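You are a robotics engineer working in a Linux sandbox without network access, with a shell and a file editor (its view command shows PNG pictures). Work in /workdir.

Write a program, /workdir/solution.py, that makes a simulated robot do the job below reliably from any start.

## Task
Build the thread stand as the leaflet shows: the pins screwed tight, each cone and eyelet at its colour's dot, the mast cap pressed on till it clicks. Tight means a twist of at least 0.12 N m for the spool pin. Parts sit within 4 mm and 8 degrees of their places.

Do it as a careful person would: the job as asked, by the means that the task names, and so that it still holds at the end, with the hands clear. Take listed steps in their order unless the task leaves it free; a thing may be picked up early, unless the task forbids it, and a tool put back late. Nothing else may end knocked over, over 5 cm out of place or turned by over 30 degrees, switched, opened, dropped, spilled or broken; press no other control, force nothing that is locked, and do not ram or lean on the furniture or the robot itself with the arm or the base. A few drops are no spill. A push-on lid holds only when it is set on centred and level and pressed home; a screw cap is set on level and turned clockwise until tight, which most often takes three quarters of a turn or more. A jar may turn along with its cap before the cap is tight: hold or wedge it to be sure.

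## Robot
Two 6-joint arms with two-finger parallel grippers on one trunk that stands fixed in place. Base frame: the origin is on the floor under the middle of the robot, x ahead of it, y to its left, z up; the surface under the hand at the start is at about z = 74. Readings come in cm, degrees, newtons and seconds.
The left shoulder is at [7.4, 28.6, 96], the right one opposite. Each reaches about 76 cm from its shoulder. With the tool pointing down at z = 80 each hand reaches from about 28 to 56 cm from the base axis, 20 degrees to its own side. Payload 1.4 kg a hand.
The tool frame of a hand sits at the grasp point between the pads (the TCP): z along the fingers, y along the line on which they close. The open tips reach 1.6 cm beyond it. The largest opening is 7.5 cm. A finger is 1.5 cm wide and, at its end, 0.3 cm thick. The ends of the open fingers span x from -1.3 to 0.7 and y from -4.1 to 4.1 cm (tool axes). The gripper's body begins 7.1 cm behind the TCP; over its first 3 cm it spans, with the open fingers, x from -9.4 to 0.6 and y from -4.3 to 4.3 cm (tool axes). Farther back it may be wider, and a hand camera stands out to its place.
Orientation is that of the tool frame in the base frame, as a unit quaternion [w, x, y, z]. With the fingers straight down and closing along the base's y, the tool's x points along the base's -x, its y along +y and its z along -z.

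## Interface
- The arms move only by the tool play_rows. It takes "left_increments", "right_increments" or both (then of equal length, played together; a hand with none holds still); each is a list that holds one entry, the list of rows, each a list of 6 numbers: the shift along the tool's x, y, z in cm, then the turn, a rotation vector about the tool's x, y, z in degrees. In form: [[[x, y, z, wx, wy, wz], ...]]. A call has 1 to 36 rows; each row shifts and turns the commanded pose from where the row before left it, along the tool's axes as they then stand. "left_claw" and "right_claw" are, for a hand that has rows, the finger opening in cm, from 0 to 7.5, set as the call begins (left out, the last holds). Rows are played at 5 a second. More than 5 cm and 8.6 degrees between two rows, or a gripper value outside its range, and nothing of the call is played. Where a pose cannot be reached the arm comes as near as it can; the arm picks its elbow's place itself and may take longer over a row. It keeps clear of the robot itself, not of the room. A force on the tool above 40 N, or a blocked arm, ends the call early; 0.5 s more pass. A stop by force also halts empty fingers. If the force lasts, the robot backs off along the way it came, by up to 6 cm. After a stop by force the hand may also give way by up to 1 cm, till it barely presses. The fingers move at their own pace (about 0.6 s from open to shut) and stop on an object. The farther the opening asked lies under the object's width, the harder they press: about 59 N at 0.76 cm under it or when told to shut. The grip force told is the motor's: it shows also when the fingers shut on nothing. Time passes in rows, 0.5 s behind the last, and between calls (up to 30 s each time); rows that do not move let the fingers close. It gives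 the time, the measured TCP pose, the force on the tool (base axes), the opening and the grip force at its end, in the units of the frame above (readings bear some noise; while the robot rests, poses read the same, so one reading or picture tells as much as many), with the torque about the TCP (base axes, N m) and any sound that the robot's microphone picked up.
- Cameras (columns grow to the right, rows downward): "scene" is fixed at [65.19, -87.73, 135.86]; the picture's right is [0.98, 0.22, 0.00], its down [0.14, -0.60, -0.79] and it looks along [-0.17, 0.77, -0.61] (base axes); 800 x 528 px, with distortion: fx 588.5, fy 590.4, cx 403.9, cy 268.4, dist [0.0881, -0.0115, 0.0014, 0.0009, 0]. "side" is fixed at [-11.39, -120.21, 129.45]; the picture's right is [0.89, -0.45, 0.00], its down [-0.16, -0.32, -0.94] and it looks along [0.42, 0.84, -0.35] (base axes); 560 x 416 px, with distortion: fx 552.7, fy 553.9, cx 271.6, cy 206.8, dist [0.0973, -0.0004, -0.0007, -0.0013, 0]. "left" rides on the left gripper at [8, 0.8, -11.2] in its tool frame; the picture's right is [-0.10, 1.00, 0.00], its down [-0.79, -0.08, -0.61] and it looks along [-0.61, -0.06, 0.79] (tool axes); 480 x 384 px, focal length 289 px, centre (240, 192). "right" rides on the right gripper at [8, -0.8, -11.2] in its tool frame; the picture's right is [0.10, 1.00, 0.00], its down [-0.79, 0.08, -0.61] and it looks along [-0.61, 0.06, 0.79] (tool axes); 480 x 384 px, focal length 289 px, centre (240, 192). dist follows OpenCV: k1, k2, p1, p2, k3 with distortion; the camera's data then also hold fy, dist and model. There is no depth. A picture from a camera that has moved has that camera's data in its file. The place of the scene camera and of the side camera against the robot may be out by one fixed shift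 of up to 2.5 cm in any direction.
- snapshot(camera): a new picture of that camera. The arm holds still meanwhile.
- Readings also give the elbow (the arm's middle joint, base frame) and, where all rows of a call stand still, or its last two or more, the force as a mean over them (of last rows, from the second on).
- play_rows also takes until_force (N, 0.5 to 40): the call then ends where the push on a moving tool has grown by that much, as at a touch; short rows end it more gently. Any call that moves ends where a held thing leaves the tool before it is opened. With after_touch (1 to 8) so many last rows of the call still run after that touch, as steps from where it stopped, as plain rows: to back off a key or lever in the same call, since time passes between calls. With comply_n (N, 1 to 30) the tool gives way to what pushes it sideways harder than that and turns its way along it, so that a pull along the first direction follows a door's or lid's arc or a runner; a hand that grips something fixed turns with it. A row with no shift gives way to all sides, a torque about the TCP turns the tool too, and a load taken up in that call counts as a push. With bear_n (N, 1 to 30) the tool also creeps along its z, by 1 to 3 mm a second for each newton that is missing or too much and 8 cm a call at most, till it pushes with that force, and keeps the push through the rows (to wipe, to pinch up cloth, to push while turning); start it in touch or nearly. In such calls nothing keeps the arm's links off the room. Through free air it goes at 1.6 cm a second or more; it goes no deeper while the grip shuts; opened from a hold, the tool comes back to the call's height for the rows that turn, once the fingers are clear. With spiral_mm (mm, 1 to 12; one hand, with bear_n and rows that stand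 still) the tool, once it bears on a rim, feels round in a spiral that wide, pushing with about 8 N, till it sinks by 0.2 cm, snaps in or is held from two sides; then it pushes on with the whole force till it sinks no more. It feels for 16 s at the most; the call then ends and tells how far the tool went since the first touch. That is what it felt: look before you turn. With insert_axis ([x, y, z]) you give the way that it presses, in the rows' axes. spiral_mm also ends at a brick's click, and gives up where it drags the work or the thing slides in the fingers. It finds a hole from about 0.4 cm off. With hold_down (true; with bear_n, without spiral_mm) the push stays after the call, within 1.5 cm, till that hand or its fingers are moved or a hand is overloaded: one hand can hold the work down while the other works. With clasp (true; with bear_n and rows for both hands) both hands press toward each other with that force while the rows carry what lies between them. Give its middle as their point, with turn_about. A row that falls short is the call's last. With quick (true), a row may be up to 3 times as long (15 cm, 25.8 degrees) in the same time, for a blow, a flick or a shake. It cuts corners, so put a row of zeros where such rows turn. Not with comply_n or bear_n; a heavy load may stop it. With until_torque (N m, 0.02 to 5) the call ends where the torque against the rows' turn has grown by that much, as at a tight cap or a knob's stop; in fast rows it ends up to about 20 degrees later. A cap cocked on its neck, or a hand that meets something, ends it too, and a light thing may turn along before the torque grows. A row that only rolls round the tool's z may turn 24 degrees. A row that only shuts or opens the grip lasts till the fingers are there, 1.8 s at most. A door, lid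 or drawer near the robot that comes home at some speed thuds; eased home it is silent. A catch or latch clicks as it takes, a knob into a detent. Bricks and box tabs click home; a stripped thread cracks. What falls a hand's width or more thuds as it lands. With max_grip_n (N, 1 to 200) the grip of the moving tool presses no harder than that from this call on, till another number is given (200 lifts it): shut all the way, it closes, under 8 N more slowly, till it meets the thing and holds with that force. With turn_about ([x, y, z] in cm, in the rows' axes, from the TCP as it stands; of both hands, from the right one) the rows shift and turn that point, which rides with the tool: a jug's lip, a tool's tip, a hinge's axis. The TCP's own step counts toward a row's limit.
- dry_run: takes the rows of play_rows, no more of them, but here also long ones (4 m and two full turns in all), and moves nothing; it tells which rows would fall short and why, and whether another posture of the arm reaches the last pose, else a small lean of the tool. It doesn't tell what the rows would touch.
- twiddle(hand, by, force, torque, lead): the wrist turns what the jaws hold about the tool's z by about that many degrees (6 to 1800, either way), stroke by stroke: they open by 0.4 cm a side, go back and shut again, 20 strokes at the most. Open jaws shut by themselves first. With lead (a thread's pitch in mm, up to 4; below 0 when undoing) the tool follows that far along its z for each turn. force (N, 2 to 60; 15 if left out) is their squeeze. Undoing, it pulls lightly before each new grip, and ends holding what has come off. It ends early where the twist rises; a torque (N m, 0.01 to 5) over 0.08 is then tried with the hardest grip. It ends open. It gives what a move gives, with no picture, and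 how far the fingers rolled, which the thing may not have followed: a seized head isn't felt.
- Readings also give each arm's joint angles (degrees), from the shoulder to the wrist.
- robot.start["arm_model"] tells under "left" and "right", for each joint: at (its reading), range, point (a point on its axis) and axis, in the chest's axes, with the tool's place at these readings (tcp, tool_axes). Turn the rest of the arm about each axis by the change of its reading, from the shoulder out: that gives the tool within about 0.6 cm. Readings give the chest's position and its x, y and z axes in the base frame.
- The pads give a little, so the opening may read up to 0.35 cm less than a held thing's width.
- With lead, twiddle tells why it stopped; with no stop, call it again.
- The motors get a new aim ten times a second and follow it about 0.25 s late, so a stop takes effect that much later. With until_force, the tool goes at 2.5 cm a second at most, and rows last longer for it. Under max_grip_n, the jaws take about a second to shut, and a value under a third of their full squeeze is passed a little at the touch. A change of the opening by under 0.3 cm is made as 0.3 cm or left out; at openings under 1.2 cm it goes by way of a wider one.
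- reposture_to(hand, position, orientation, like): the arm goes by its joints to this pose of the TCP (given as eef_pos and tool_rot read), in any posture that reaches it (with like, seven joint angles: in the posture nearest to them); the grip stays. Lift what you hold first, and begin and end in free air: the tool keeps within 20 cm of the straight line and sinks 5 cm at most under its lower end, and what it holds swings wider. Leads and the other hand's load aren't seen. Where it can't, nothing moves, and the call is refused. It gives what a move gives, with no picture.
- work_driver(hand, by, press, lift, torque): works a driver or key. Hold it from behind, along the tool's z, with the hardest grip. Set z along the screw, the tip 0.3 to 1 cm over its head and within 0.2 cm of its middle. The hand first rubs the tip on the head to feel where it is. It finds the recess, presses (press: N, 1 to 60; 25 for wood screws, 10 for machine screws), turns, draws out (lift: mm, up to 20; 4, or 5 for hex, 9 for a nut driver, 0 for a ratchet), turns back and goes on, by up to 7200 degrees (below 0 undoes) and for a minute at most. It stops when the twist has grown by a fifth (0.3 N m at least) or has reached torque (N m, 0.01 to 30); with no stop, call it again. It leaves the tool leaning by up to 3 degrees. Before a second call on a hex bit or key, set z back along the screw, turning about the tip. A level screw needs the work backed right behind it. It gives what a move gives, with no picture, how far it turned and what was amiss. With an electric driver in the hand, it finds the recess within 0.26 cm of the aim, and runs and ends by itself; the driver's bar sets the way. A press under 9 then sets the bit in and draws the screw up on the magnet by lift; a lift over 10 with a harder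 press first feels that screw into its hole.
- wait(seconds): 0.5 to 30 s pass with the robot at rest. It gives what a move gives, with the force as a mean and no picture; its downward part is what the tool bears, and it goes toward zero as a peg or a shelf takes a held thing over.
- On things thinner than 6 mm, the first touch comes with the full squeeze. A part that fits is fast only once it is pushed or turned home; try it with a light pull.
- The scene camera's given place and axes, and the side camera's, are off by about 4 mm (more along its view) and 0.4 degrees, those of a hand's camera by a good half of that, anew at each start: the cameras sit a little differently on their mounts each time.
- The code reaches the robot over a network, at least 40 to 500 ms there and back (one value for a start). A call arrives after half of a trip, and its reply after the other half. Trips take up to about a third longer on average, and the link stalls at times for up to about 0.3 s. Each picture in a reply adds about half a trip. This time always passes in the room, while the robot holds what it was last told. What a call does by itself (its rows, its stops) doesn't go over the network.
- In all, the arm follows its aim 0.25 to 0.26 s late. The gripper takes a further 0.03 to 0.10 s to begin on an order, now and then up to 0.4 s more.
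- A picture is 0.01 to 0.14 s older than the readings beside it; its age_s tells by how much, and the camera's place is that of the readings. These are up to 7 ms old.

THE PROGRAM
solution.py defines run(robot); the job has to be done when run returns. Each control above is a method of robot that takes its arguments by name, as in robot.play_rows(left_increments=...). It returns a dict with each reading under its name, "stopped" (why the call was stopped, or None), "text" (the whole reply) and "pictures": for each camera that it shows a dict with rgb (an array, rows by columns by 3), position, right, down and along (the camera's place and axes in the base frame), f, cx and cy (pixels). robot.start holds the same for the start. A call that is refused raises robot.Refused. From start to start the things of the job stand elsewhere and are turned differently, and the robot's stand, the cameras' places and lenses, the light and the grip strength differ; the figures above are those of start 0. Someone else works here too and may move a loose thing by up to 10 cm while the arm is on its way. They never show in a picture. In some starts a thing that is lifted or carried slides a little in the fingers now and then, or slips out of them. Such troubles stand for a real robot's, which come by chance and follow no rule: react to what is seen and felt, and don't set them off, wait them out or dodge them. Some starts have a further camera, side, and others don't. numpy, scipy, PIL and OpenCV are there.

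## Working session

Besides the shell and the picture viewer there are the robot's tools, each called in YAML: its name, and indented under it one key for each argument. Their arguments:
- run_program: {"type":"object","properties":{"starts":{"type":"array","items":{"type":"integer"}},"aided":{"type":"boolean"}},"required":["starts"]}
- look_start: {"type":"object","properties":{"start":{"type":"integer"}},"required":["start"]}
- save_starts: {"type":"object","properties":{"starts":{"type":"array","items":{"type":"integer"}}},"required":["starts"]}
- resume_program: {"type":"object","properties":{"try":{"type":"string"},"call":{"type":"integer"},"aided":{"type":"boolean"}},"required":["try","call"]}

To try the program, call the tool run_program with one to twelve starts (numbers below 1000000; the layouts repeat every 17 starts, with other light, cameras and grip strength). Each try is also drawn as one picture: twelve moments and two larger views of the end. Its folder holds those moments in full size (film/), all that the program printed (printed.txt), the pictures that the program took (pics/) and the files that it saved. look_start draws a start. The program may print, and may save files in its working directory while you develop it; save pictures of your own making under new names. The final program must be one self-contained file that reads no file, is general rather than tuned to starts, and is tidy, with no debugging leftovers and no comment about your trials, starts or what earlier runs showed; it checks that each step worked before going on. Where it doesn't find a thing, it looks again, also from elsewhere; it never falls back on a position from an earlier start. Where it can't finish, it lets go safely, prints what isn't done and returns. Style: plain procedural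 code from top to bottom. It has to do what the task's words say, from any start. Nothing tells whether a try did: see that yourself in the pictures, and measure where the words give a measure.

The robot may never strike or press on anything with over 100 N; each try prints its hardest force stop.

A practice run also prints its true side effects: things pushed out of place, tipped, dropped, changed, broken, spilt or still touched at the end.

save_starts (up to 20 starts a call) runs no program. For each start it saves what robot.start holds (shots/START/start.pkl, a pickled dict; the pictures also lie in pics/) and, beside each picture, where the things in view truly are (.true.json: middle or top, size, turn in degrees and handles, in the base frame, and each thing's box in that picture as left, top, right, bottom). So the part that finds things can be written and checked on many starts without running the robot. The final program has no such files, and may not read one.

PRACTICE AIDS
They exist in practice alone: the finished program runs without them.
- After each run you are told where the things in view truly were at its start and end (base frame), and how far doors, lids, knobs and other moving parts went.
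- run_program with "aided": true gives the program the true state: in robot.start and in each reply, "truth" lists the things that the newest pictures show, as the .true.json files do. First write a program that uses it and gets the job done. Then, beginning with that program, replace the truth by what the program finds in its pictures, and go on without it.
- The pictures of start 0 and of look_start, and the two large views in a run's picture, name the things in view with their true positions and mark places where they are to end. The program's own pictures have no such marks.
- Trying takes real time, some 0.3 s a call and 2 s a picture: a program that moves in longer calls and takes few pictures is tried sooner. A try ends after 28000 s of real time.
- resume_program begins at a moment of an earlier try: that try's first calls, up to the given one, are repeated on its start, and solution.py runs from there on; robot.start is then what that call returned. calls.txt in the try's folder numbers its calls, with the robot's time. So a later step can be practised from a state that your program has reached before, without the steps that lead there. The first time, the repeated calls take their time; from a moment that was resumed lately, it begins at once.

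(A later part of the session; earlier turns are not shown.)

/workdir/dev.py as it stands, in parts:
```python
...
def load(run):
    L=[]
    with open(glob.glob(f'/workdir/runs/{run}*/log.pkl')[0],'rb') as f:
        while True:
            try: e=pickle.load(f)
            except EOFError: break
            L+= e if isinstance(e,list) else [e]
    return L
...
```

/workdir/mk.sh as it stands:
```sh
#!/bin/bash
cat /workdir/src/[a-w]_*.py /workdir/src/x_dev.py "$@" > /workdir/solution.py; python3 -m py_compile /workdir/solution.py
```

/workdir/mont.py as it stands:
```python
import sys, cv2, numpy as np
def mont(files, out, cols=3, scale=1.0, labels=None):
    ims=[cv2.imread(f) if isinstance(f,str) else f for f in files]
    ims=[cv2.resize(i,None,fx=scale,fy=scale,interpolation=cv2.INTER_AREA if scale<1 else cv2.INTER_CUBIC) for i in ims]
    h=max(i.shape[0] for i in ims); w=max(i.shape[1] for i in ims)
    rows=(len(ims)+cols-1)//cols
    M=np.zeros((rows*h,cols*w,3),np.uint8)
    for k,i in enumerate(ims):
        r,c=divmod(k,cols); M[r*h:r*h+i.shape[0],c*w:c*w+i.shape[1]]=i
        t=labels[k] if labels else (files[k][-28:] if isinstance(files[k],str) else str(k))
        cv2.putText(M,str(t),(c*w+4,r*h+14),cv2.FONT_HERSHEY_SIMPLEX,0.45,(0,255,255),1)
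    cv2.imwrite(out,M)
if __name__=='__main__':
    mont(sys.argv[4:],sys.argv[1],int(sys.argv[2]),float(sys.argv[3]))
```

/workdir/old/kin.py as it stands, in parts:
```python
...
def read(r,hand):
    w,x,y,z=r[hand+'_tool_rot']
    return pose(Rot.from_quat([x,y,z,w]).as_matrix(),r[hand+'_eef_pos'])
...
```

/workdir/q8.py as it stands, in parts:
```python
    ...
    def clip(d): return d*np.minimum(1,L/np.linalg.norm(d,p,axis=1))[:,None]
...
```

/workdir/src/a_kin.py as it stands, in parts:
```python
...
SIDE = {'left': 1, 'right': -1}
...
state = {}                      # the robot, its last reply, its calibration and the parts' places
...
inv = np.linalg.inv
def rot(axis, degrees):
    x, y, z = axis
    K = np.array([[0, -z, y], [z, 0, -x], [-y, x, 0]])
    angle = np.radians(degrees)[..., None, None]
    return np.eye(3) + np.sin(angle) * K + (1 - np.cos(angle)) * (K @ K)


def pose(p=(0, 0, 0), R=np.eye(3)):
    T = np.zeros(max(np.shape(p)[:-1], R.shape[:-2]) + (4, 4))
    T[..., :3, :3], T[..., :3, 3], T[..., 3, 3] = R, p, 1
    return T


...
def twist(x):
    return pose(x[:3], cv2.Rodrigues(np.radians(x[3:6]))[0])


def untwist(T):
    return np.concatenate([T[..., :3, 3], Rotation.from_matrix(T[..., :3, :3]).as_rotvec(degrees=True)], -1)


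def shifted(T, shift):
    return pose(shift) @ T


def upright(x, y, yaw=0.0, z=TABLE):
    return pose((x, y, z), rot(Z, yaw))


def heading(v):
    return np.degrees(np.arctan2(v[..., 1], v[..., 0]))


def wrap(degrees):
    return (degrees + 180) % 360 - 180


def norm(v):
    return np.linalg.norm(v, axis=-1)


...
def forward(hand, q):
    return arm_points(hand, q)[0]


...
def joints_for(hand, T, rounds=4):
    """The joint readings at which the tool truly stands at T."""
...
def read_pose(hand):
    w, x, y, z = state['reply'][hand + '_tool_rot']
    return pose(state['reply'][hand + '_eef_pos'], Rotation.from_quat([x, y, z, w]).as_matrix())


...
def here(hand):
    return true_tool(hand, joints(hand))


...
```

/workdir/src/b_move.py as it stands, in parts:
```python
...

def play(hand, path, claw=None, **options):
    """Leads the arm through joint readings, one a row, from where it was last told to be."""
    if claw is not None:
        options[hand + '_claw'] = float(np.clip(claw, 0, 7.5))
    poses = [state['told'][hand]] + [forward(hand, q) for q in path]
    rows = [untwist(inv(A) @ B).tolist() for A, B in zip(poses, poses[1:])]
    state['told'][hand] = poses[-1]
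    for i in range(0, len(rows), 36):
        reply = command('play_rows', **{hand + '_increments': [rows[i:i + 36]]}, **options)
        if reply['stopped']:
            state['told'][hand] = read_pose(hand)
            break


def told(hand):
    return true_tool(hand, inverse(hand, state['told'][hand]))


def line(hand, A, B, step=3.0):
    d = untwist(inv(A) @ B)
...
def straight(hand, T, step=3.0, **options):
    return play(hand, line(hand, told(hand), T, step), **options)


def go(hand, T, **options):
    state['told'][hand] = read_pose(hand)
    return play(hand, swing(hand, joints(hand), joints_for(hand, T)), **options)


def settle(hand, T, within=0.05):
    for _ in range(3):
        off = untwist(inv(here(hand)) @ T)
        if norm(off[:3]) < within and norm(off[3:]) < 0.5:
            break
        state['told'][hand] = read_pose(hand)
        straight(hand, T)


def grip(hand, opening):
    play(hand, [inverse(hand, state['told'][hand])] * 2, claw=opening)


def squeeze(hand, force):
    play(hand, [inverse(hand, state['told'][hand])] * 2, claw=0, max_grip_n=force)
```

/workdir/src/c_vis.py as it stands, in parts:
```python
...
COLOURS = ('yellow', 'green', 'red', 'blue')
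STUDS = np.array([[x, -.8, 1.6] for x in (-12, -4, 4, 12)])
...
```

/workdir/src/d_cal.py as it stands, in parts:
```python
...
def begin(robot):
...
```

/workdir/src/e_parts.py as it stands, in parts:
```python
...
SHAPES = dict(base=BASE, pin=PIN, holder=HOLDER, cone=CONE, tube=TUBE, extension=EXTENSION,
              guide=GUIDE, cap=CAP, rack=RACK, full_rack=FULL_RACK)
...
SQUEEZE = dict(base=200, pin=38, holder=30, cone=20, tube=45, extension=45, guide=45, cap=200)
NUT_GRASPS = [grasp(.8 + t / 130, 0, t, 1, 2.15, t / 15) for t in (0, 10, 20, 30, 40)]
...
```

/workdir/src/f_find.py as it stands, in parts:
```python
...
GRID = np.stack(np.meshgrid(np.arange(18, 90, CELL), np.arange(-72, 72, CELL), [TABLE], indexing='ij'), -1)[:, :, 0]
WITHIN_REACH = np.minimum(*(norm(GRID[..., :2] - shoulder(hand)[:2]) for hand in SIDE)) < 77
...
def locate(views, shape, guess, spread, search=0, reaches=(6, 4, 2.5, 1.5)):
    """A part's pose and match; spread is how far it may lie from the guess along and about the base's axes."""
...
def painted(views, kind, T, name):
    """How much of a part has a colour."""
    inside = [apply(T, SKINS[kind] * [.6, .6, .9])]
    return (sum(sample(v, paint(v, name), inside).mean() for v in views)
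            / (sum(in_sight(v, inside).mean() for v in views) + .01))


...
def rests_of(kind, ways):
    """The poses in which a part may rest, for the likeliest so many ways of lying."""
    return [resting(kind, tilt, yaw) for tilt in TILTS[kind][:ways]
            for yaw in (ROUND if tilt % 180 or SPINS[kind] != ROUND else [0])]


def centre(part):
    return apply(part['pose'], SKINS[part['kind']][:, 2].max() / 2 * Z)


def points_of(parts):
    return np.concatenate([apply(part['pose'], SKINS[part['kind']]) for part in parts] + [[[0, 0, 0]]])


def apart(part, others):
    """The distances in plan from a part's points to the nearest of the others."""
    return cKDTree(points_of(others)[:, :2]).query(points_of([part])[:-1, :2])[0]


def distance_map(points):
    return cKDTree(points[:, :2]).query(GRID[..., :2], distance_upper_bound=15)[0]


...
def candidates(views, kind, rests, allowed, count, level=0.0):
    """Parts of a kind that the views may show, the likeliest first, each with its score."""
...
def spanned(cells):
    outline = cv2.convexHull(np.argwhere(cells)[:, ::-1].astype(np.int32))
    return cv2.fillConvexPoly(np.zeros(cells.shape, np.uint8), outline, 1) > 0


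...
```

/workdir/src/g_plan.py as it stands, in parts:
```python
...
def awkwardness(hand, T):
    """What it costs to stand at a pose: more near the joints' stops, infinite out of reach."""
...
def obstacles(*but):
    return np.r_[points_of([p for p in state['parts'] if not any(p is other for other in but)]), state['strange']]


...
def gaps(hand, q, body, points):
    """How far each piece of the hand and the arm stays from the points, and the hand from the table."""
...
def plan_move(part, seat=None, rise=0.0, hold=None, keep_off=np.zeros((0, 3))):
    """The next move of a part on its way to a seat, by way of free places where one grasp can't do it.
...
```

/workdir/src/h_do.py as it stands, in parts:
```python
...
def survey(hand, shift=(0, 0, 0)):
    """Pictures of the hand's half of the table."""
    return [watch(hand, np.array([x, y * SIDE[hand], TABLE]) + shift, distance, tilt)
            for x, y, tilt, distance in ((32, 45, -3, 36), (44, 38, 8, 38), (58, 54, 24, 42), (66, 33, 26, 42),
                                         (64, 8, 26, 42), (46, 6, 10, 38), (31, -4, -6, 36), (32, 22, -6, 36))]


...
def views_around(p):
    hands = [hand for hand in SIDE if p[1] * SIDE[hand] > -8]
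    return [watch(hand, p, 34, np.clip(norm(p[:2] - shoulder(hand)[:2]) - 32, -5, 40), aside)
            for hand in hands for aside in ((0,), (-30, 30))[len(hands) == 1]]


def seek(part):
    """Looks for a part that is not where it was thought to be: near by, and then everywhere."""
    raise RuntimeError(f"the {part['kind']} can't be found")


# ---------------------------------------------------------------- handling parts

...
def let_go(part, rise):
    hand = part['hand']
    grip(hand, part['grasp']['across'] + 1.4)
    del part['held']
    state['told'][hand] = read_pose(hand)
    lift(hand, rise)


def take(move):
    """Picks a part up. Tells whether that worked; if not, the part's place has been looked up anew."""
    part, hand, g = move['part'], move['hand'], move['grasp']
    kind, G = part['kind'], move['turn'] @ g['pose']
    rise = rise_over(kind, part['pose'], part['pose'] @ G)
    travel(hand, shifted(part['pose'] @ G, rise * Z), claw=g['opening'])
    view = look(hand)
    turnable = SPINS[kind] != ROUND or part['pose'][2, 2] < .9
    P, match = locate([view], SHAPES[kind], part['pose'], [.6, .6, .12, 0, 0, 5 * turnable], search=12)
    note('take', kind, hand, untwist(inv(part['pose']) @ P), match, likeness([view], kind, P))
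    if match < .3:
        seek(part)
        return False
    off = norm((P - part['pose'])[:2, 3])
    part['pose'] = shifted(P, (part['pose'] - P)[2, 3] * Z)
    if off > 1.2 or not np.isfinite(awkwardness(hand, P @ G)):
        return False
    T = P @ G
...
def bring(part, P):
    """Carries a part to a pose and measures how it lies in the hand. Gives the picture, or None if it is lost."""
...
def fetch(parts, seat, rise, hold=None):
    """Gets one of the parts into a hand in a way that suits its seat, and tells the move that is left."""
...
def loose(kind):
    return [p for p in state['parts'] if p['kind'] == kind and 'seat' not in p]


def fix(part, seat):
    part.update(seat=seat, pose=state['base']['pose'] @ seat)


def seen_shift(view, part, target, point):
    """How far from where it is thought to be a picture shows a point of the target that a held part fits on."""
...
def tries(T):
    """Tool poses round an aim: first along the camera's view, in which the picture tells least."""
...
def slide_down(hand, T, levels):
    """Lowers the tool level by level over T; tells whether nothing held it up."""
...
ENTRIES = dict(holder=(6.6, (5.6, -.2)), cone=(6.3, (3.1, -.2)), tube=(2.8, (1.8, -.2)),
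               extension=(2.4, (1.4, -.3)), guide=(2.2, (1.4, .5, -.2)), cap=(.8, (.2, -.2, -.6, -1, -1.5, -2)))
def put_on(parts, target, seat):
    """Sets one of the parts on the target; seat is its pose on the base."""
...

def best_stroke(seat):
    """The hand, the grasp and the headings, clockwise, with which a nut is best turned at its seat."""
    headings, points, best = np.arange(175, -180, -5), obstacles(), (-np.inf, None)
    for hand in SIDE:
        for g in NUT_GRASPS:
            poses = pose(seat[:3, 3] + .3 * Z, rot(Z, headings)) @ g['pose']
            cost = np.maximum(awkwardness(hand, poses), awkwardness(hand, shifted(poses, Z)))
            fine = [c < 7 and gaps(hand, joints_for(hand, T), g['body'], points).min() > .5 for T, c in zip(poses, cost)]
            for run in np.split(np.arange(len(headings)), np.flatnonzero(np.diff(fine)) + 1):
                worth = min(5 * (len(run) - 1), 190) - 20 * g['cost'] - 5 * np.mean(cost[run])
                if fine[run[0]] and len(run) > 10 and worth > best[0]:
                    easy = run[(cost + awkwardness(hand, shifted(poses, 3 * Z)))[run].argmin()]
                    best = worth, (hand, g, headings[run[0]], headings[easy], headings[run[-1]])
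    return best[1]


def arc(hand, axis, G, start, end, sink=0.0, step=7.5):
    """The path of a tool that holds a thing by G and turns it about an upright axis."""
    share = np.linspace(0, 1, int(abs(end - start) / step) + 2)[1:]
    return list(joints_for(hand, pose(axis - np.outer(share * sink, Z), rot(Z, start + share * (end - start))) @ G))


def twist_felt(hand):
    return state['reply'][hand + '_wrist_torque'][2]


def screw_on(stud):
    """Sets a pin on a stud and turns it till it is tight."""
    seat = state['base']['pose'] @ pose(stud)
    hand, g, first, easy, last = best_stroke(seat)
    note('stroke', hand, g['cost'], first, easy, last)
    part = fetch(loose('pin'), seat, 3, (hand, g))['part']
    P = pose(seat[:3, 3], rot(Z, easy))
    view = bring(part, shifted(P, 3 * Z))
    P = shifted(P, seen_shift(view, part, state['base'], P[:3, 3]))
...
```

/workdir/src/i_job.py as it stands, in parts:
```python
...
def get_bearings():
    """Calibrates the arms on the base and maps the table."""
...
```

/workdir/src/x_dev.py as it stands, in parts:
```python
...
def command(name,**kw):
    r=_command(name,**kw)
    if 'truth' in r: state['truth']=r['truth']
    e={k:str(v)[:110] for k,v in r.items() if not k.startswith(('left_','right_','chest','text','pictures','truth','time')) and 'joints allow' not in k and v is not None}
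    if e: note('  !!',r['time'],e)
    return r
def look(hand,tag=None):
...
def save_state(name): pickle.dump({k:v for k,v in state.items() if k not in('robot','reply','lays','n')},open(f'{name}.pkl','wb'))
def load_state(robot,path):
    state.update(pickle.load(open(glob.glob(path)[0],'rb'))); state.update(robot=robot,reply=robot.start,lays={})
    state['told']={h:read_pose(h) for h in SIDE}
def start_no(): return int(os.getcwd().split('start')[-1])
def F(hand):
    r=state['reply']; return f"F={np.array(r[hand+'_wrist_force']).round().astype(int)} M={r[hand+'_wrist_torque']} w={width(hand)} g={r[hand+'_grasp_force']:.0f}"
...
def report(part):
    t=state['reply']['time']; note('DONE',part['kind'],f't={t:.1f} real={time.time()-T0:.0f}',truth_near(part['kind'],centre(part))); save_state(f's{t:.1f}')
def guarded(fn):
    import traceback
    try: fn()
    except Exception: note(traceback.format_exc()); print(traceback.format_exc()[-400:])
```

```bash
cd /workdir && for s in 26 27 28 29 30 31 32 33; do cp runs/02[56]_start$s/s1*.pkl v/s$s.pkl; done; cat runs/026*/notes.txt | cut -c1-170; ls shots | tr '\n' ' '; ls shots/9 shots/9/pics
tail -3 runs/026_start33/calls.txt | cut -c1-150
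```

```text
fingers [np.float32(0.98), np.float32(0.98)] sightings [0.91 0.97 0.91 0.94 0.96 0.97 0.96 0.94 0.94 0.96 0.95 0.93 0.84 0.94 0.93 0.94 0.93]
left [-0.01  0.49 -0.08  2.71  0.15  2.46  0.    0.01 -0.1  -0.2  -1.02] [0.06 0.04 0.05 0.07 0.08 0.09]
right [-0.47  0.64  0.38 -2.88 -1.96 -1.84  0.13  0.01 -0.1  -0.07 -1.2 ] [0.05 0.05 0.03 0.07 0.09 0.07]
fingers [np.float32(0.99), np.float32(0.99)] sightings [0.92 0.94 0.9  0.94 0.95 0.94 0.96 0.95 0.95 0.91 0.9  0.89 0.95 0.76 0.95 0.93 0.94 0.89]
left [-0.24  0.7  -0.14 -3.68  0.17  2.15  0.18  0.05 -0.03 -0.07 -1.17] [0.05 0.07 0.03 0.06 0.07 0.07]
right [-0.22  0.62  0.46  0.77 -0.4  -2.63  0.06 -0.03 -0.06  0.1  -1.3 ] [0.02 0.05 0.03 0.07 0.06 0.05]
fingers [np.float32(0.98), np.float32(0.99)] sightings [0.96 0.94 0.88 0.93 0.9  0.95 0.95 0.95 0.93 0.95 0.95 0.95 0.94 0.75 0.89 0.9  0.92 0.93 0.97]
left [-0.32  0.76 -0.13 -2.05 -1.2   0.04 -0.01 -0.12 -0.2  -0.22 -1.04] [0.06 0.04 0.01 0.07 0.07 0.06]
right [-0.03  0.69  0.11  1.11 -0.6   2.61  0.07  0.01 -0.03 -0.05 -0.94] [0.04 0.04 0.02 0.08 0.09 0.06]
fingers [np.float32(0.95), np.float32(0.97)] sightings [0.93 0.94 0.93 0.94 0.95 0.94 0.94 0.93 0.95 0.93 0.91 0.87 0.96 0.92 0.94 0.93 0.93 0.88]
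left [ 0.32  0.91  0.37 -2.77  1.21  3.68  0.05 -0.04 -0.07  0.08 -1.89] [0.08 0.07 0.03 0.09 0.07 0.08]
right [-0.17  0.44  0.26  0.47 -0.85  2.93 -0.02  0.09 -0.11  0.09 -1.11] [0.03 0.04 0.03 0.06 0.07 0.04]
fingers [np.float32(0.99), np.float32(0.91)] sightings [0.85 0.88 0.89 0.93 0.89 0.9  0.88 0.87 0.9  0.84 0.88 0.91 0.94 0.8  0.88 0.86 0.85 0.83]
left [ 0.09  0.93 -0.05 -1.47  0.54  0.69  0.06  0.01 -0.02  0.22 -1.4 ] [0.06 0.07 0.03 0.06 0.13 0.08]
right [ 0.66  0.74  0.6  -1.36  2.26 -0.58 -0.02 -0.03 -0.05 -0.03 -1.41] [0.02 0.04 0.03 0.08 0.07 0.07]
fingers [np.float32(1.0), np.float32(0.98)] sightings [0.98 0.96 0.92 0.95 0.94 0.96 0.96 0.96 0.94 0.95 0.92 0.91 0.9  0.91 0.78 0.92 0.9  0.88]
left [-0.32  0.52  0.36  0.6  -1.23 -1.98  0.02  0.07 -0.   -0.03 -1.15] [0.04 0.03 0.04 0.05 0.07 0.07]
right [ 0.15  0.76  0.07  0.09  0.36  0.04  0.03 -0.08  0.01 -0.08 -1.16] [0.04 0.04 0.05 0.08 0.08 0.11]
fingers [np.float32(0.99), np.float32(0.98)] sightings [0.89 0.92 0.94 0.91 0.93 0.93 0.85 0.88 0.85 0.87 0.95 0.83 0.93 0.94 0.94 0.93]
left [ 0.25  0.52  0.35  1.04  1.87 -3.42 -0.13  0.31 -0.17  0.1  -1.47] [0.07 0.05 0.06 0.08 0.07 0.15]
right [-0.37  0.8   0.75  3.34 -0.58 -3.49 -0.39  0.25  0.07 -0.01 -1.64] [0.03 0.1  0.08 0.07 0.09 0.1 ]
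0 1 10 11 12 13 14 15 16 2 3 4 5 6 7 8 9 shots/9:
pics
start.pkl

shots/9/pics:
000_left.json
000_left.png
000_left.true.json
000_right.json
000_right.png
000_right.true.json
000_scene.json
000_scene.png
000_scene.true.json
000_side.json
000_side.png
000_side.true.json
70 97.2 s play_rows
71 97.2 s snapshot
72 128.2 s play_rows
```

```bash
cd /workdir && cat >> src/e_parts.py <<'E'

# Where on the base the parts belong, in the leaflet's order.
SEATS = dict(pin=STUDS, holder=STUDS + 1.4 * Z, cone=STUDS + 1.7 * Z, tube=[(0, 4.4, 1.6)],
             extension=[(0, 4.4, 11.7)], guide=[(0, 4.4, 22.1)], cap=[(0, 4.4, 23.5)])
E
cat > p2.py <<'E'
from dev import *
import time
def note(*a): pass
def load_s(s):
    state.clear(); state.update(pickle.load(open(f'v/s{s}.pkl','rb'))); state['lays']={}
    state['base']=state['parts'][0]
def dry(show=True):
    B=state['base']['pose']; out=[]
    for kind,seats in SEATS.items():
        row=[]
        for i,seat in enumerate(seats):
            parts=[p for p in loose(kind) if p.get('colour',COLOURS[i])==COLOURS[i]]; P=B@pose(seat); hold=None; extra=''
            if kind=='pin':
                st=best_stroke(P)
                if st is None: row.append('NOSTROKE'); fix(parts[0],pose(seat)); continue
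                hold=st[:2]; extra=f"({st[0][0]}{st[1]['cost']*15:.0f}/{st[2]-st[4]})"
            m=min((plan_move(p,P,3 if kind=='pin' else ENTRIES[kind][0]+1,hold) for p in parts),key=lambda m:m['cost'])
            row.append(f"{m['cost']:.0f}{'' if m.get('last',1) else '*'}{extra}"); fix(m.get('part',parts[0]),pose(seat))
        out.append(kind[:3]+' '+' '.join(row))
    return ' | '.join(out)
if __name__=='__main__':
  for s in sys.argv[1:]:
    load_s(s); t=time.time(); B=state['base']['pose']
    print(int(s)%17,B[:2,3].round(),round(heading(B[:,0])),dry(),f'{time.time()-t:.0f}s',flush=True)
E
export OMP_NUM_THREADS=1; python3 p2.py 17 18 19 20 21 22 23 24 25 > v/o1 & python3 p2.py 26 27 28 29 30 31 32 33 > v/o2; wait; cat v/o1 v/o2
```

```text
0 [ 58. -11.] 71 pin 13*(r10/230) 16*(r20/150) 17*(r30/85) NOSTROKE | hol 1 1 5 3 | con 1 2 3 3 | tub 4 | ext 3 | gui 11* | cap 3 10s
1 [ 58. -14.] 103 pin 16*(r30/115) 15*(r20/115) 14*(r20/100) 17*(l40/105) | hol 1 1 4 8 | con 1 0 2 2 | tub 3 | ext 3 | gui 10* | cap 4 10s
2 [54. -9.] -81 pin 12*(l20/170) 13*(r20/165) 19*(r10/230) 20*(r10/230) | hol 1 1 2 6* | con 1 1 1 0 | tub 4 | ext 4 | gui 10* | cap 4 11s
3 [66. -3.] -81 pin 17*(l40/100) NOSTROKE NOSTROKE NOSTROKE | hol 1 2 2 9* | con 5 1 1 2 | tub inf | ext 5 | gui inf | cap inf 9s
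4 [52.  3.] -84 pin 10*(l0/235) 14*(l10/230) 20*(r20/135) 19*(r10/230) | hol 1 1 1 2 | con 1 1 1 0 | tub 6 | ext 5 | gui 13* | cap 4 11s
5 [56. -3.] -87 pin 5(l20/155) 16*(r40/120) 14*(r20/120) 26*(r10/230) | hol 1 1 3 9 | con 2 1 1 1 | tub 6 | ext 4 | gui inf | cap 12 10s
6 [60. -7.] -91 pin 15*(l40/115) 18*(r40/100) 22*(r40/120) 21*(r20/100) | hol 1 2 8 31 | con 2 1 1 1 | tub 6 | ext 4 | gui inf | cap inf 10s
7 [48. -8.] -94 pin 10*(l10/230) 16*(r10/230) 18*(r10/230) 18*(r10/235) | hol 1 1 2 2 | con 1 1 1 0 | tub 4 | ext 3 | gui 6 | cap 3 11s
8 [ 54. -18.] 75 pin 14*(r0/235) 15*(r10/230) 27*(r10/195) 21*(r30/95) | hol 1 8 8 2 | con inf 2 1 2 | tub 3 | ext 3 | gui 10* | cap 3 10s
9 [ 53. -11.] -90 pin 12*(l30/145) 13*(r10/230) 12*(r10/230) 14*(r10/230) | hol 1 2 4 10 | con 1 0 1 1 | tub 5 | ext 3 | gui 4 | cap 4 11s
10 [ 52. -10.] -96 pin 17*(l20/150) 19*(r10/230) 19*(r10/230) 19*(r10/230) | hol 1 1 2 8 | con 2 0 0 2 | tub 4 | ext 4 | gui 11* | cap 4 11s
11 [ 53. -11.] -87 pin 12*(l20/125) 11*(r10/230) 13*(r10/230) 18*(r10/230) | hol 1 2 5 12 | con 2 2 0 0 | tub 6 | ext 4 | gui 12* | cap 4 10s
12 [ 53. -10.] -154 pin 15*(r40/80) 13*(r20/130) 12*(r10/230) 13*(r10/230) | hol 3 2 2 2 | con 2 1 1 1 | tub 3 | ext 2 | gui 8* | cap 3 10s
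13 [ 53. -12.] -89 pin 13*(l30/135) 14*(r10/230) 13*(r10/230) 20*(r10/230) | hol 1 2 3 12 | con 1 1 1 1 | tub 6 | ext 3 | gui 11* | cap 4 11s
14 [ 54. -12.] 87 pin 15*(r10/230) 20*(r10/230) 20*(r20/140) 24*(l40/110) | hol 1 2 2 2 | con 2 1 1 2 | tub 4 | ext 3 | gui 10* | cap 3 10s
15 [47. -0.] -91 pin 2(l0/235) 10*(l0/195) 12*(r10/230) 13*(r10/230) | hol 0 1 1 1 | con 1 2 1 1 | tub 4 | ext 4 | gui 11* | cap 3 11s
16 [ 45. -16.] -106 pin 12*(r10/230) 12*(r10/230) 16*(r10/230) 10*(r10/235) | hol 1 1 2 4 | con 1 1 0 1 | tub 3 | ext 2 | gui 4 | cap 3 11s
```

```bash
cd /workdir && python3 - <<'E'
p='src/b_move.py'; s=open(p).read()
a=s.index("def play("); b=s.index("def told")
s=s[:a]+'''def play(hand, path, claw=None, **options):
    """Leads the arm through joint readings, one a row, from where it was last told to be. Tells if it got through."""
    if claw is not None:
        options[hand + '_claw'] = float(np.clip(claw, 0, 7.5))
    poses = [state['told'][hand]] + [forward(hand, q) for q in path]
    rows = []
    for A, B in zip(poses, poses[1:]):
        pieces = 1 + int(max(norm(untwist(inv(A) @ B).reshape(2, 3)) / [4.9, 8.5]) / (3 if 'quick' in options else 1))
        step = untwist(inv(A) @ B) / pieces
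        rows += [untwist(inv(twist(k * step)) @ twist((k + 1) * step)).tolist() for k in range(pieces)]
    state['told'][hand] = poses[-1]
    for i in range(0, len(rows), 36):
        if command('play_rows', **{hand + '_increments': [rows[i:i + 36]]}, **options)['stopped']:
            state['told'][hand] = read_pose(hand)
            return False
    return True


'''+s[b:]
a=s.index("def go("); b=s.index("def settle")
s=s[:a]+s[b:]
open(p,'w').write(s)

p='src/h_do.py'; s=open(p).read()
a=s.index("def seek("); b=s.index("# ---------------------------------------------------------------- handling")
s=s[:a]+'''def spot(part, views, allowed):
    """Finds a part on the allowed cells of the table or of the base's plate. Tells whether it is there."""
    kind, others = part['kind'], [p for p in state['parts'] if p is not part]
    loose_ones = [p for p in others if p is not state['base']]
    on_plate = distance_map(points_of([state['base']])) < .5
    allowed = allowed & (distance_map(points_of(loose_ones)) > .5) & WITHIN_REACH
    found = candidates(views, kind, rests_of(kind, 3), allowed & ~on_plate, 12)
    found += candidates(views, kind, rests_of(kind, 3), allowed & on_plate, 5, 1.6)
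    for p in found:
        if 'colour' in part:
            p['score'] *= min(1, 2 * painted(views, kind, p['pose'], part['colour']))
        p['score'] *= np.mean(apart(p, loose_ones) < .7) < .3
    best = max(found, key=lambda p: p['score'], default=dict(score=0))
    note('spot', kind, [(centre(p).round(1).tolist(), round(p['pose'][2, 2], 1), round(p['score'], 2)) for p in sorted(found, key=lambda p: -p['score'])[:3]])
    if best['score'] > .25:
        part['pose'] = best['pose']
    return best['score'] > .25


def seek(part):
    """Looks for a part that is not where it was thought to be: near by, and then everywhere."""
    views = views_around(centre(part))
    if spot(part, views, norm((GRID - centre(part))[..., :2]) < 14):
        return
    for shift in ((0, 0, 0), (5, -8, 0)):
        views += [view for hand in SIDE for view in survey(hand, shift)]
        if spot(part, views, spanned(state['table'])):
            return
    raise RuntimeError(f"the {part['kind']} can't be found")


'''+s[b:]

s=s.replace('''    P, match = locate([view], SHAPES[kind], part['pose'], [.6, .6, .12, 0, 0, 5 * turnable], search=12)
''','''    middle = pose(centre(part))
    P, match = max((locate([view], SHAPES[kind], middle @ upright(0, 0, turn, 0) @ inv(middle) @ part['pose'],
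                           [.6, .6, .12, 0, 0, 5 * turnable], search=12) for turn in (0, 8, -8)[:1 + 2 * turnable]),
                   key=lambda found: found[1])
''')

a=s.index("def best_stroke"); b=s.index("def arc(")
s=s[:a]+'''def best_stroke(seat):
    """The worth, the hand, the grasp and the headings, clockwise, with which a nut is best turned at its seat."""
    headings, points, best = np.arange(175, -180, -5), obstacles(), (-np.inf,)
    for hand in SIDE:
        for g in NUT_GRASPS:
            poses = pose(seat[:3, 3] + .3 * Z, rot(Z, headings)) @ g['pose']
            cost = np.maximum(awkwardness(hand, poses), awkwardness(hand, shifted(poses, Z)))
            fine = [c < 7 and gaps(hand, joints_for(hand, T), g['body'], points).min() > .5 for T, c in zip(poses, cost)]
            for run in np.split(np.arange(len(headings)), np.flatnonzero(np.diff(fine)) + 1):
                worth = min(5 * (len(run) - 1), 190) - 20 * g['cost'] - 5 * np.mean(cost[run])
                if fine[run[0]] and len(run) > 12 and worth > best[0]:
                    easy = run[(cost + awkwardness(hand, shifted(poses, 3 * Z)))[run[:-8]].argmin()]
                    best = worth, hand, g, headings[run[0]], headings[easy], headings[run[-1]]
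    return best


'''+s[b:]
a=s.index("def screw_on")
s=s[:a]+'''def start_thread(part, P, first, last):
    """Sets the nut on its stud and turns it till a light pull no longer lifts it. Gives the stud's place."""
    hand, G = part['hand'], inv(part['held'])
    easy = heading(P[:, 0])
    for T in tries(P @ G):
        p = (T @ part['held'])[:3, 3]
        straight(hand, shifted(T, 1.8 * Z), step=1)
        settle(hand, shifted(T, 1.6 * Z))
        slide_down(hand, T, [.1])
        play(hand, arc(hand, p + .2 * Z, G, easy, max(last, easy - 120)))
        low = here(hand)
        note(' turn', (here(hand) @ inv(G))[:3, 3] - p, F(hand))
        straight(hand, shifted(told(hand), 1.7 * Z), step=.4)
        note(' pull', (here(hand) @ inv(G))[:3, 3] - p, F(hand))
        if (here(hand) - low)[2, 3] < .7:
            straight(hand, shifted(told(hand), -1.35 * Z), step=.4)
            return p, max(last, easy - 120)
        play(hand, arc(hand, p + 1.9 * Z, G, max(last, easy - 120), easy))
    raise RuntimeError("the pin would not start on its stud")


def screw_on(stud):
    """Sets a pin on a stud and turns it till it is tight."""
    seat = state['base']['pose'] @ pose(stud)
    _, hand, g, first, easy, last = best_stroke(seat)
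    note('stroke', hand, g['cost'], first, easy, last)
    part = fetch(loose('pin'), seat, 3, (hand, g))['part']
    P = pose(seat[:3, 3], rot(Z, easy))
    view = bring(part, shifted(P, 3 * Z))
    P = shifted(P, seen_shift(view, part, state['base'], P[:3, 3]))
    G = inv(part['held'])
    axis, now = start_thread(part, P, first, last)
    axis, sink, felt = axis + .55 * Z, (first - last) / 3600, []
    for stroke in range(int(9 * 360 / (first - last))):
        grip(hand, g['opening'])
        state['told'][hand] = read_pose(hand)
        play(hand, arc(hand, axis, G, now, first, step=16), quick=True)
        settle(hand, pose(axis, rot(Z, first)) @ G, .08)
        squeeze(hand, SQUEEZE['pin'])
        play(hand, arc(hand, axis, G, first, last, sink))
        axis, now = axis - sink * Z * (axis[2] > P[2, 3]), last
        felt.append(twist_felt(hand))
        note('   ', stroke, (here(hand) @ inv(G))[:3, 3] - axis, wrap(heading((here(hand) @ inv(G))[:, 0]) - last), F(hand))
        if stroke > 4 and min(felt[-2:]) > np.median(felt) + .15:
            break
    grip(hand, g['opening'])
    state['told'][hand] = read_pose(hand)
    play(hand, arc(hand, axis, G, last, easy, step=16), quick=True)
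    let_go(part, 9)
    fix(part, pose(stud))
    look(hand, 'after')
    report(part)
    return part
'''
open(p,'w').write(s)

p='src/i_job.py'; s=open(p).read()
s+='''

def built(kind, place):
    """The part of a kind that sits at a place on the base, if any."""
    return next((p for p in state['parts'] if p['kind'] == kind and 'seat' in p
                 and norm((p['seat'][:3, 3] - place)[:2]) < 1), None)


def build():
    while any(not built('pin', stud) for stud in STUDS):
        screw_on(min((stud for stud in STUDS if not built('pin', stud)),
                     key=lambda stud: best_stroke(state['base']['pose'] @ pose(stud))[0]))
    for kind, under in dict(holder='pin', cone='pin', tube=None, extension='tube', guide='extension', cap='extension').items():
        for colour, place in zip(COLOURS, SEATS[kind]):
            if not built(kind, place):
                put_on([p for p in loose(kind) if p.get('colour', colour) == colour],
                       built(under, place) or state['base'], pose(place))
'''
open(p,'w').write(s)
p='src/x_dev.py'; s=open(p).read()
s+='''def resume(robot):
    t=robot.start['time']; n=start_no()
    if t==0: begin(robot); return False
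    c=sorted(glob.glob(f'/workdir/runs/*_start{n}/s{t:.1f}.pkl'))
    mapped=len(c)==0 or len([p for p in pickle.load(open(c[-1],'rb'))['parts'] if 'seat' in p])<2 and n<34 and t<155
    load_state(robot,f'/workdir/v/s{n}.pkl' if mapped else c[-1]); state['base']=state['parts'][0]; return True
'''
open(p,'w').write(s)
E
cat > src/t18.py <<'E'
def run(robot):
    def job():
        if not resume(robot): get_bearings(); grip('left',0); save_state(f"s{state['reply']['time']:.1f}")
        build()
    guarded(job)
E
./mk.sh src/t18.py
```

```text
(no output)
```

resume_program:
  try: "026_start32"
  call: 72

```text
start 32: the program ran to its end; ended at 1593 s after 793 calls; force stops 0; side effects: ts guide is still touched; picture: runs/027_start32/film.png
truly, at the start (base frame, cm): thread stand base middle [47.2, 0.0, 76.2], turned -91.0 degrees; cone holder middle [61.5, -10.2, 76.2], turned -152.0 degrees; thread cone middle [57.4, -45.2, 79.5], turned 27.0 degrees; cone holder middle [28.7, 16.1, 76.2], turned 18.0 degrees; thread cone middle [45.6, -37.9, 79.5], turned -11.0 degrees; cone holder middle [42.3, 48.1, 76.2], turned 10.0 degrees; thread cone middle [72.4, -28.5, 79.5], turned 56.0 degrees; cone holder middle [54.6, 32.9, 76.2], turned 2.0 degrees; thread cone middle [41.5, -23.0, 79.5], turned 24.0 degrees; mast tube middle [33.2, -34.0, 81.0], turned -119.0 degrees; mast extension middle [30.2, -39.6, 81.1], turned -119.0 degrees; thread guide middle [31.7, -1.7, 74.7], turned -63.0 degrees; spool pin middle [49.5, 21.3, 74.7], turned 157.0 degrees; spool pin middle [38.9, 22.5, 74.7], turned -146.0 degrees; spool pin middle [29.5, 22.9, 78.0], turned -109.0 degrees; spool pin middle [37.4, 31.0, 74.7], turned 50.0 degrees
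truly, at the end (base frame, cm): thread stand base middle [47.9, -0.3, 76.2], turned -89.0 degrees; cone holder middle [47.2, -12.2, 79.2], turned -154.0 degrees; thread cone middle [46.8, 11.9, 82.8], turned 71.0 degrees; cone holder middle [47.1, -4.3, 79.2], turned -13.0 degrees; thread cone middle [46.9, 3.8, 82.8], turned 65.0 degrees; cone holder middle [46.8, 11.8, 79.2], turned -34.0 degrees; thread cone middle [47.1, -4.3, 82.8], turned 86.0 degrees; cone holder middle [47.0, 3.8, 79.2], turned -29.0 degrees; thread cone middle [47.2, -12.2, 82.8], turned 37.0 degrees; mast tube middle [52.3, -0.2, 81.9], turned -91.0 degrees; mast extension middle [52.3, -0.2, 92.0], turned -91.0 degrees; thread guide middle [51.6, 0.1, 99.0], turned -91.0 degrees; spool pin middle [46.8, 11.7, 79.6], turned 56.0 degrees; spool pin middle [47.3, -12.3, 79.6], turned 132.0 degrees; spool pin middle [47.0, 3.7, 79.6], turned -48.0 degrees; spool pin middle [47.1, -4.3, 79.6], turned 60.0 degrees
n([p for p in loose(kind) if p.get('colour', colour) == colour],
    ~~~~~~^^^^^^^^^^^^^^^^^^^^^^^^^^^^^^^^^^^^^^^^^^^^^^^^^^^^^^^^^^^^^^^
           built(under, place) or state['base'], pose(place))
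           ^^^^^^^^^^^^^^^^^^^^^^^^^^^^^^^^^^^^^^^^^^^^^^^^^^
  File "solution.py", line 1370, in put_on
    raise RuntimeError(f'the {kind} would not go on')
RuntimeError: the guide would not go on
```

```bash
cd /workdir && cat > nv.sh <<'E'
#!/bin/bash
# compact view of notes: nv.sh run [sed range]
cat /workdir/runs/$1*/notes.txt | sed -E 's/ +/ /g; s/\[ /[/g; s/ \]/]/g; s/([ [-])0\./\1./g' | cut -c1-${W:-170} | sed -n "${2:-1,\$}p"
E
chmod +x nv.sh; wc -l runs/027*/notes.txt; ./nv.sh 027 1,75
```

```text
318 runs/027_start32/notes.txt
stroke left .00 90 45 -150
move 3.31 True [29.57 22.95 77.87] [46.57 3.95 75.6] 1.00 [-1. 1.8]
 [0 take t=151]
take pin left [.01 .07 -. . -. -.] .73 .43
 down [-.08 .01 .09] F=[-3 0 2] M=[.06, .06, .05] w=3.99 g=0
 shut F=[-1 1 0] M=[.01, -.02, .02] w=2.06 g=36
 [1 look_in_hand t=168]
 held [.09 -.01 .08 -.43 .67 -.] .64
 target [-.02 .02 -.08] .84 [-.02 .03 -.08] .84
 level .10 [-.02 -.03 .63] F=[-5 4 5] M=[-.03, -.16, .05] w=2.06 g=32
 turn [-. -.09 .57] F=[-4 3 4] M=[-.05, .04, .06] w=2.06 g=31
 pull [-.03 -.08 .94] F=[2 0 -15] M=[.02, -.09, .0] w=2.06 g=32
 0 [-.07 -.03 -.15] .28 F=[-2 3 0] M=[-.16, -.24, .03] w=2.1 g=36
 1 [-.03 -.07 -.01] .51 F=[0 0 2] M=[-.01, .04, .1] w=2.1 g=36
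 2 [.08 . .16] .28 F=[5 -5 2] M=[.0, .15, .07] w=2.1 g=36
 3 [-.01 -.06 .] .76 F=[2 -3 1] M=[-.25, -.2, .02] w=2.1 g=36
 4 [-.01 -.11 -.] .50 F=[8 -4 0] M=[-.11, .08, .07] w=2.1 g=37
 5 [-.03 -.01 .02] .17 F=[-7 5 1] M=[-.18, -.27, .09] w=2.1 g=36
 6 [-.03 -.05 -.07] .39 F=[8 -6 1] M=[.12, .18, .04] w=2.1 g=37
 7 [.03 -.02 .08] .51 F=[5 -4 1] M=[-.12, -.14, .05] w=2.1 g=36
 8 [-.01 -.04 .01] 1.82 F=[5 -5 0] M=[-.02, .03, .4] w=2.1 g=31
 9 [. -.06 .06] 2.07 F=[8 -5 0] M=[.07, .09, .35] w=2.1 g=31
 [2 after t=342]
DONE pin t=342.5 real=306 None
stroke right .67 150 30 -80
move 11.41 False [37.49 31.01 74.78] [35. 9. 74.] 1.00 [-.41 6.35]
 [3 take t=349]
take pin left [.03 -. .01 -. .39 -.05] .58 .35
 down [.1 -.01 .17] F=[-4 0 6] M=[.05, .03, .0] w=2.38 g=0
 shut F=[-2 0 5] M=[.14, -.06, .02] w=0.49 g=33
 [4 look_in_hand t=368]
 held [-.03 . .07 . -.43 -.07] .85
 set [.37 -.17 .] F=[-2 0 6] M=[.1, .17, .09] w=0.49 g=33
move 4.10 True [35. 9. 77.88] [46.39 -4.05 75.6] 1.00 [-.98 1.86]
 [5 take t=389]
take pin right [.43 -.1 -.01 . . .] .74 .46
 down [.07 .04 .08] F=[0 0 2] M=[-.04, .0, -.05] w=3.99 g=0
 shut F=[0 1 1] M=[-.01, .04, .03] w=2.1 g=36
 [6 look_in_hand t=402]
 held [-.08 .02 -.08 .21 -.07 -.05] .80
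 target [.18 .04 -.13] .68 [.18 .04 -.13] .74
 level .10 [-.02 -.01 .84] F=[6 3 11] M=[-.05, .06, .0] w=2.1 g=35
 turn [-.26 -.03 .53] F=[-4 -5 6] M=[.13, -.1, .06] w=2.06 g=34
 pull [-.16 -.15 .91] F=[-10 -6 -15] M=[.17, .01, .03] w=2.06 g=34
 0 [-.19 .03 -.02] .58 F=[-8 -5 0] M=[.1, -.25, .08] w=2.1 g=36
 1 [-.15 -.04 .08] .58 F=[0 0 2] M=[-.12, .03, .08] w=2.1 g=36
 2 [-.16 .04 -.03] .58 F=[8 5 1] M=[-.01, .09, .09] w=2.1 g=32
 3 [-.21 .03 .07] .58 F=[-8 -5 0] M=[.12, -.04, .05] w=2.1 g=32
 4 [-.17 .07 -.07] .90 F=[-1 -2 0] M=[.02, .05, .04] w=2.1 g=36
 5 [-.16 -.02 -.09] .27 F=[10 6 1] M=[-.09, .26, .08] w=2.06 g=35
 6 [-.17 .02 -.08] .59 F=[2 1 -1] M=[.01, .08, .12] w=2.1 g=36
 7 [-.15 .08 .16] .77 F=[5 4 1] M=[-.07, .1, .09] w=2.06 g=36
 8 [-.26 .01 -.06] .92 F=[-9 -5 0] M=[.16, -.06, .14] w=2.1 g=35
 !! 571.80 {'stopped': 'stopped in row 26 (right hand): the held thing left the tool; the commanded pose is now the measured one', 'stopped in row 26 (right hand)': 'the 
 9 [1.12 -1.11 .14] 40.85 F=[4 1 1] M=[-.19, .44, -.02] w=0.0 g=50
 10 [-.15 -.12 -.02] 2.06 F=[4 1 0] M=[.0, -.08, .27] w=2.13 g=33
 11 [-.2 -.05 .04] 2.06 F=[8 4 0] M=[-.02, .08, .31] w=2.1 g=35
 [7 after t=610]
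DONE pin t=609.9 real=629 None
stroke left .67 95 -20 -135
move 10.93 False [49.75 20.99 74.78] [35. 27. 74.] 1.00 [-.62 5.6]
 [8 take t=621]
take pin left [.05 .02 .07 . -4.66 .57] .85 .36
 down [-.07 -.01 -.03] F=[-5 1 9] M=[.13, .11, .14] w=2.42 g=0
 shut F=[-2 0 4] M=[.08, .17, .04] w=0.49 g=33
 [9 look_in_hand t=638]
 held [-. -.01 -. -.01 . -.16] 1.00
 set [-.01 .05 -.19] F=[-2 -1 2] M=[.11, -.01, -.05] w=0.49 g=33
move 3.65 True [35. 27. 77.88] [46.75 11.95 75.6] 1.00 [-.98 1.86]
 [10 take t=650]
take pin left [-.15 -.03 -. -. -. .] .85 .46
 down [-.04 .04 -.02] F=[0 0 1] M=[.0, .02, .02] w=3.99 g=0
 shut F=[0 0 0] M=[-.02, -.03, .0] w=2.1 g=36
 [11 look_in_hand t=663]
 held [-.01 -.01 .04 -.12 .39 .04] .99
```

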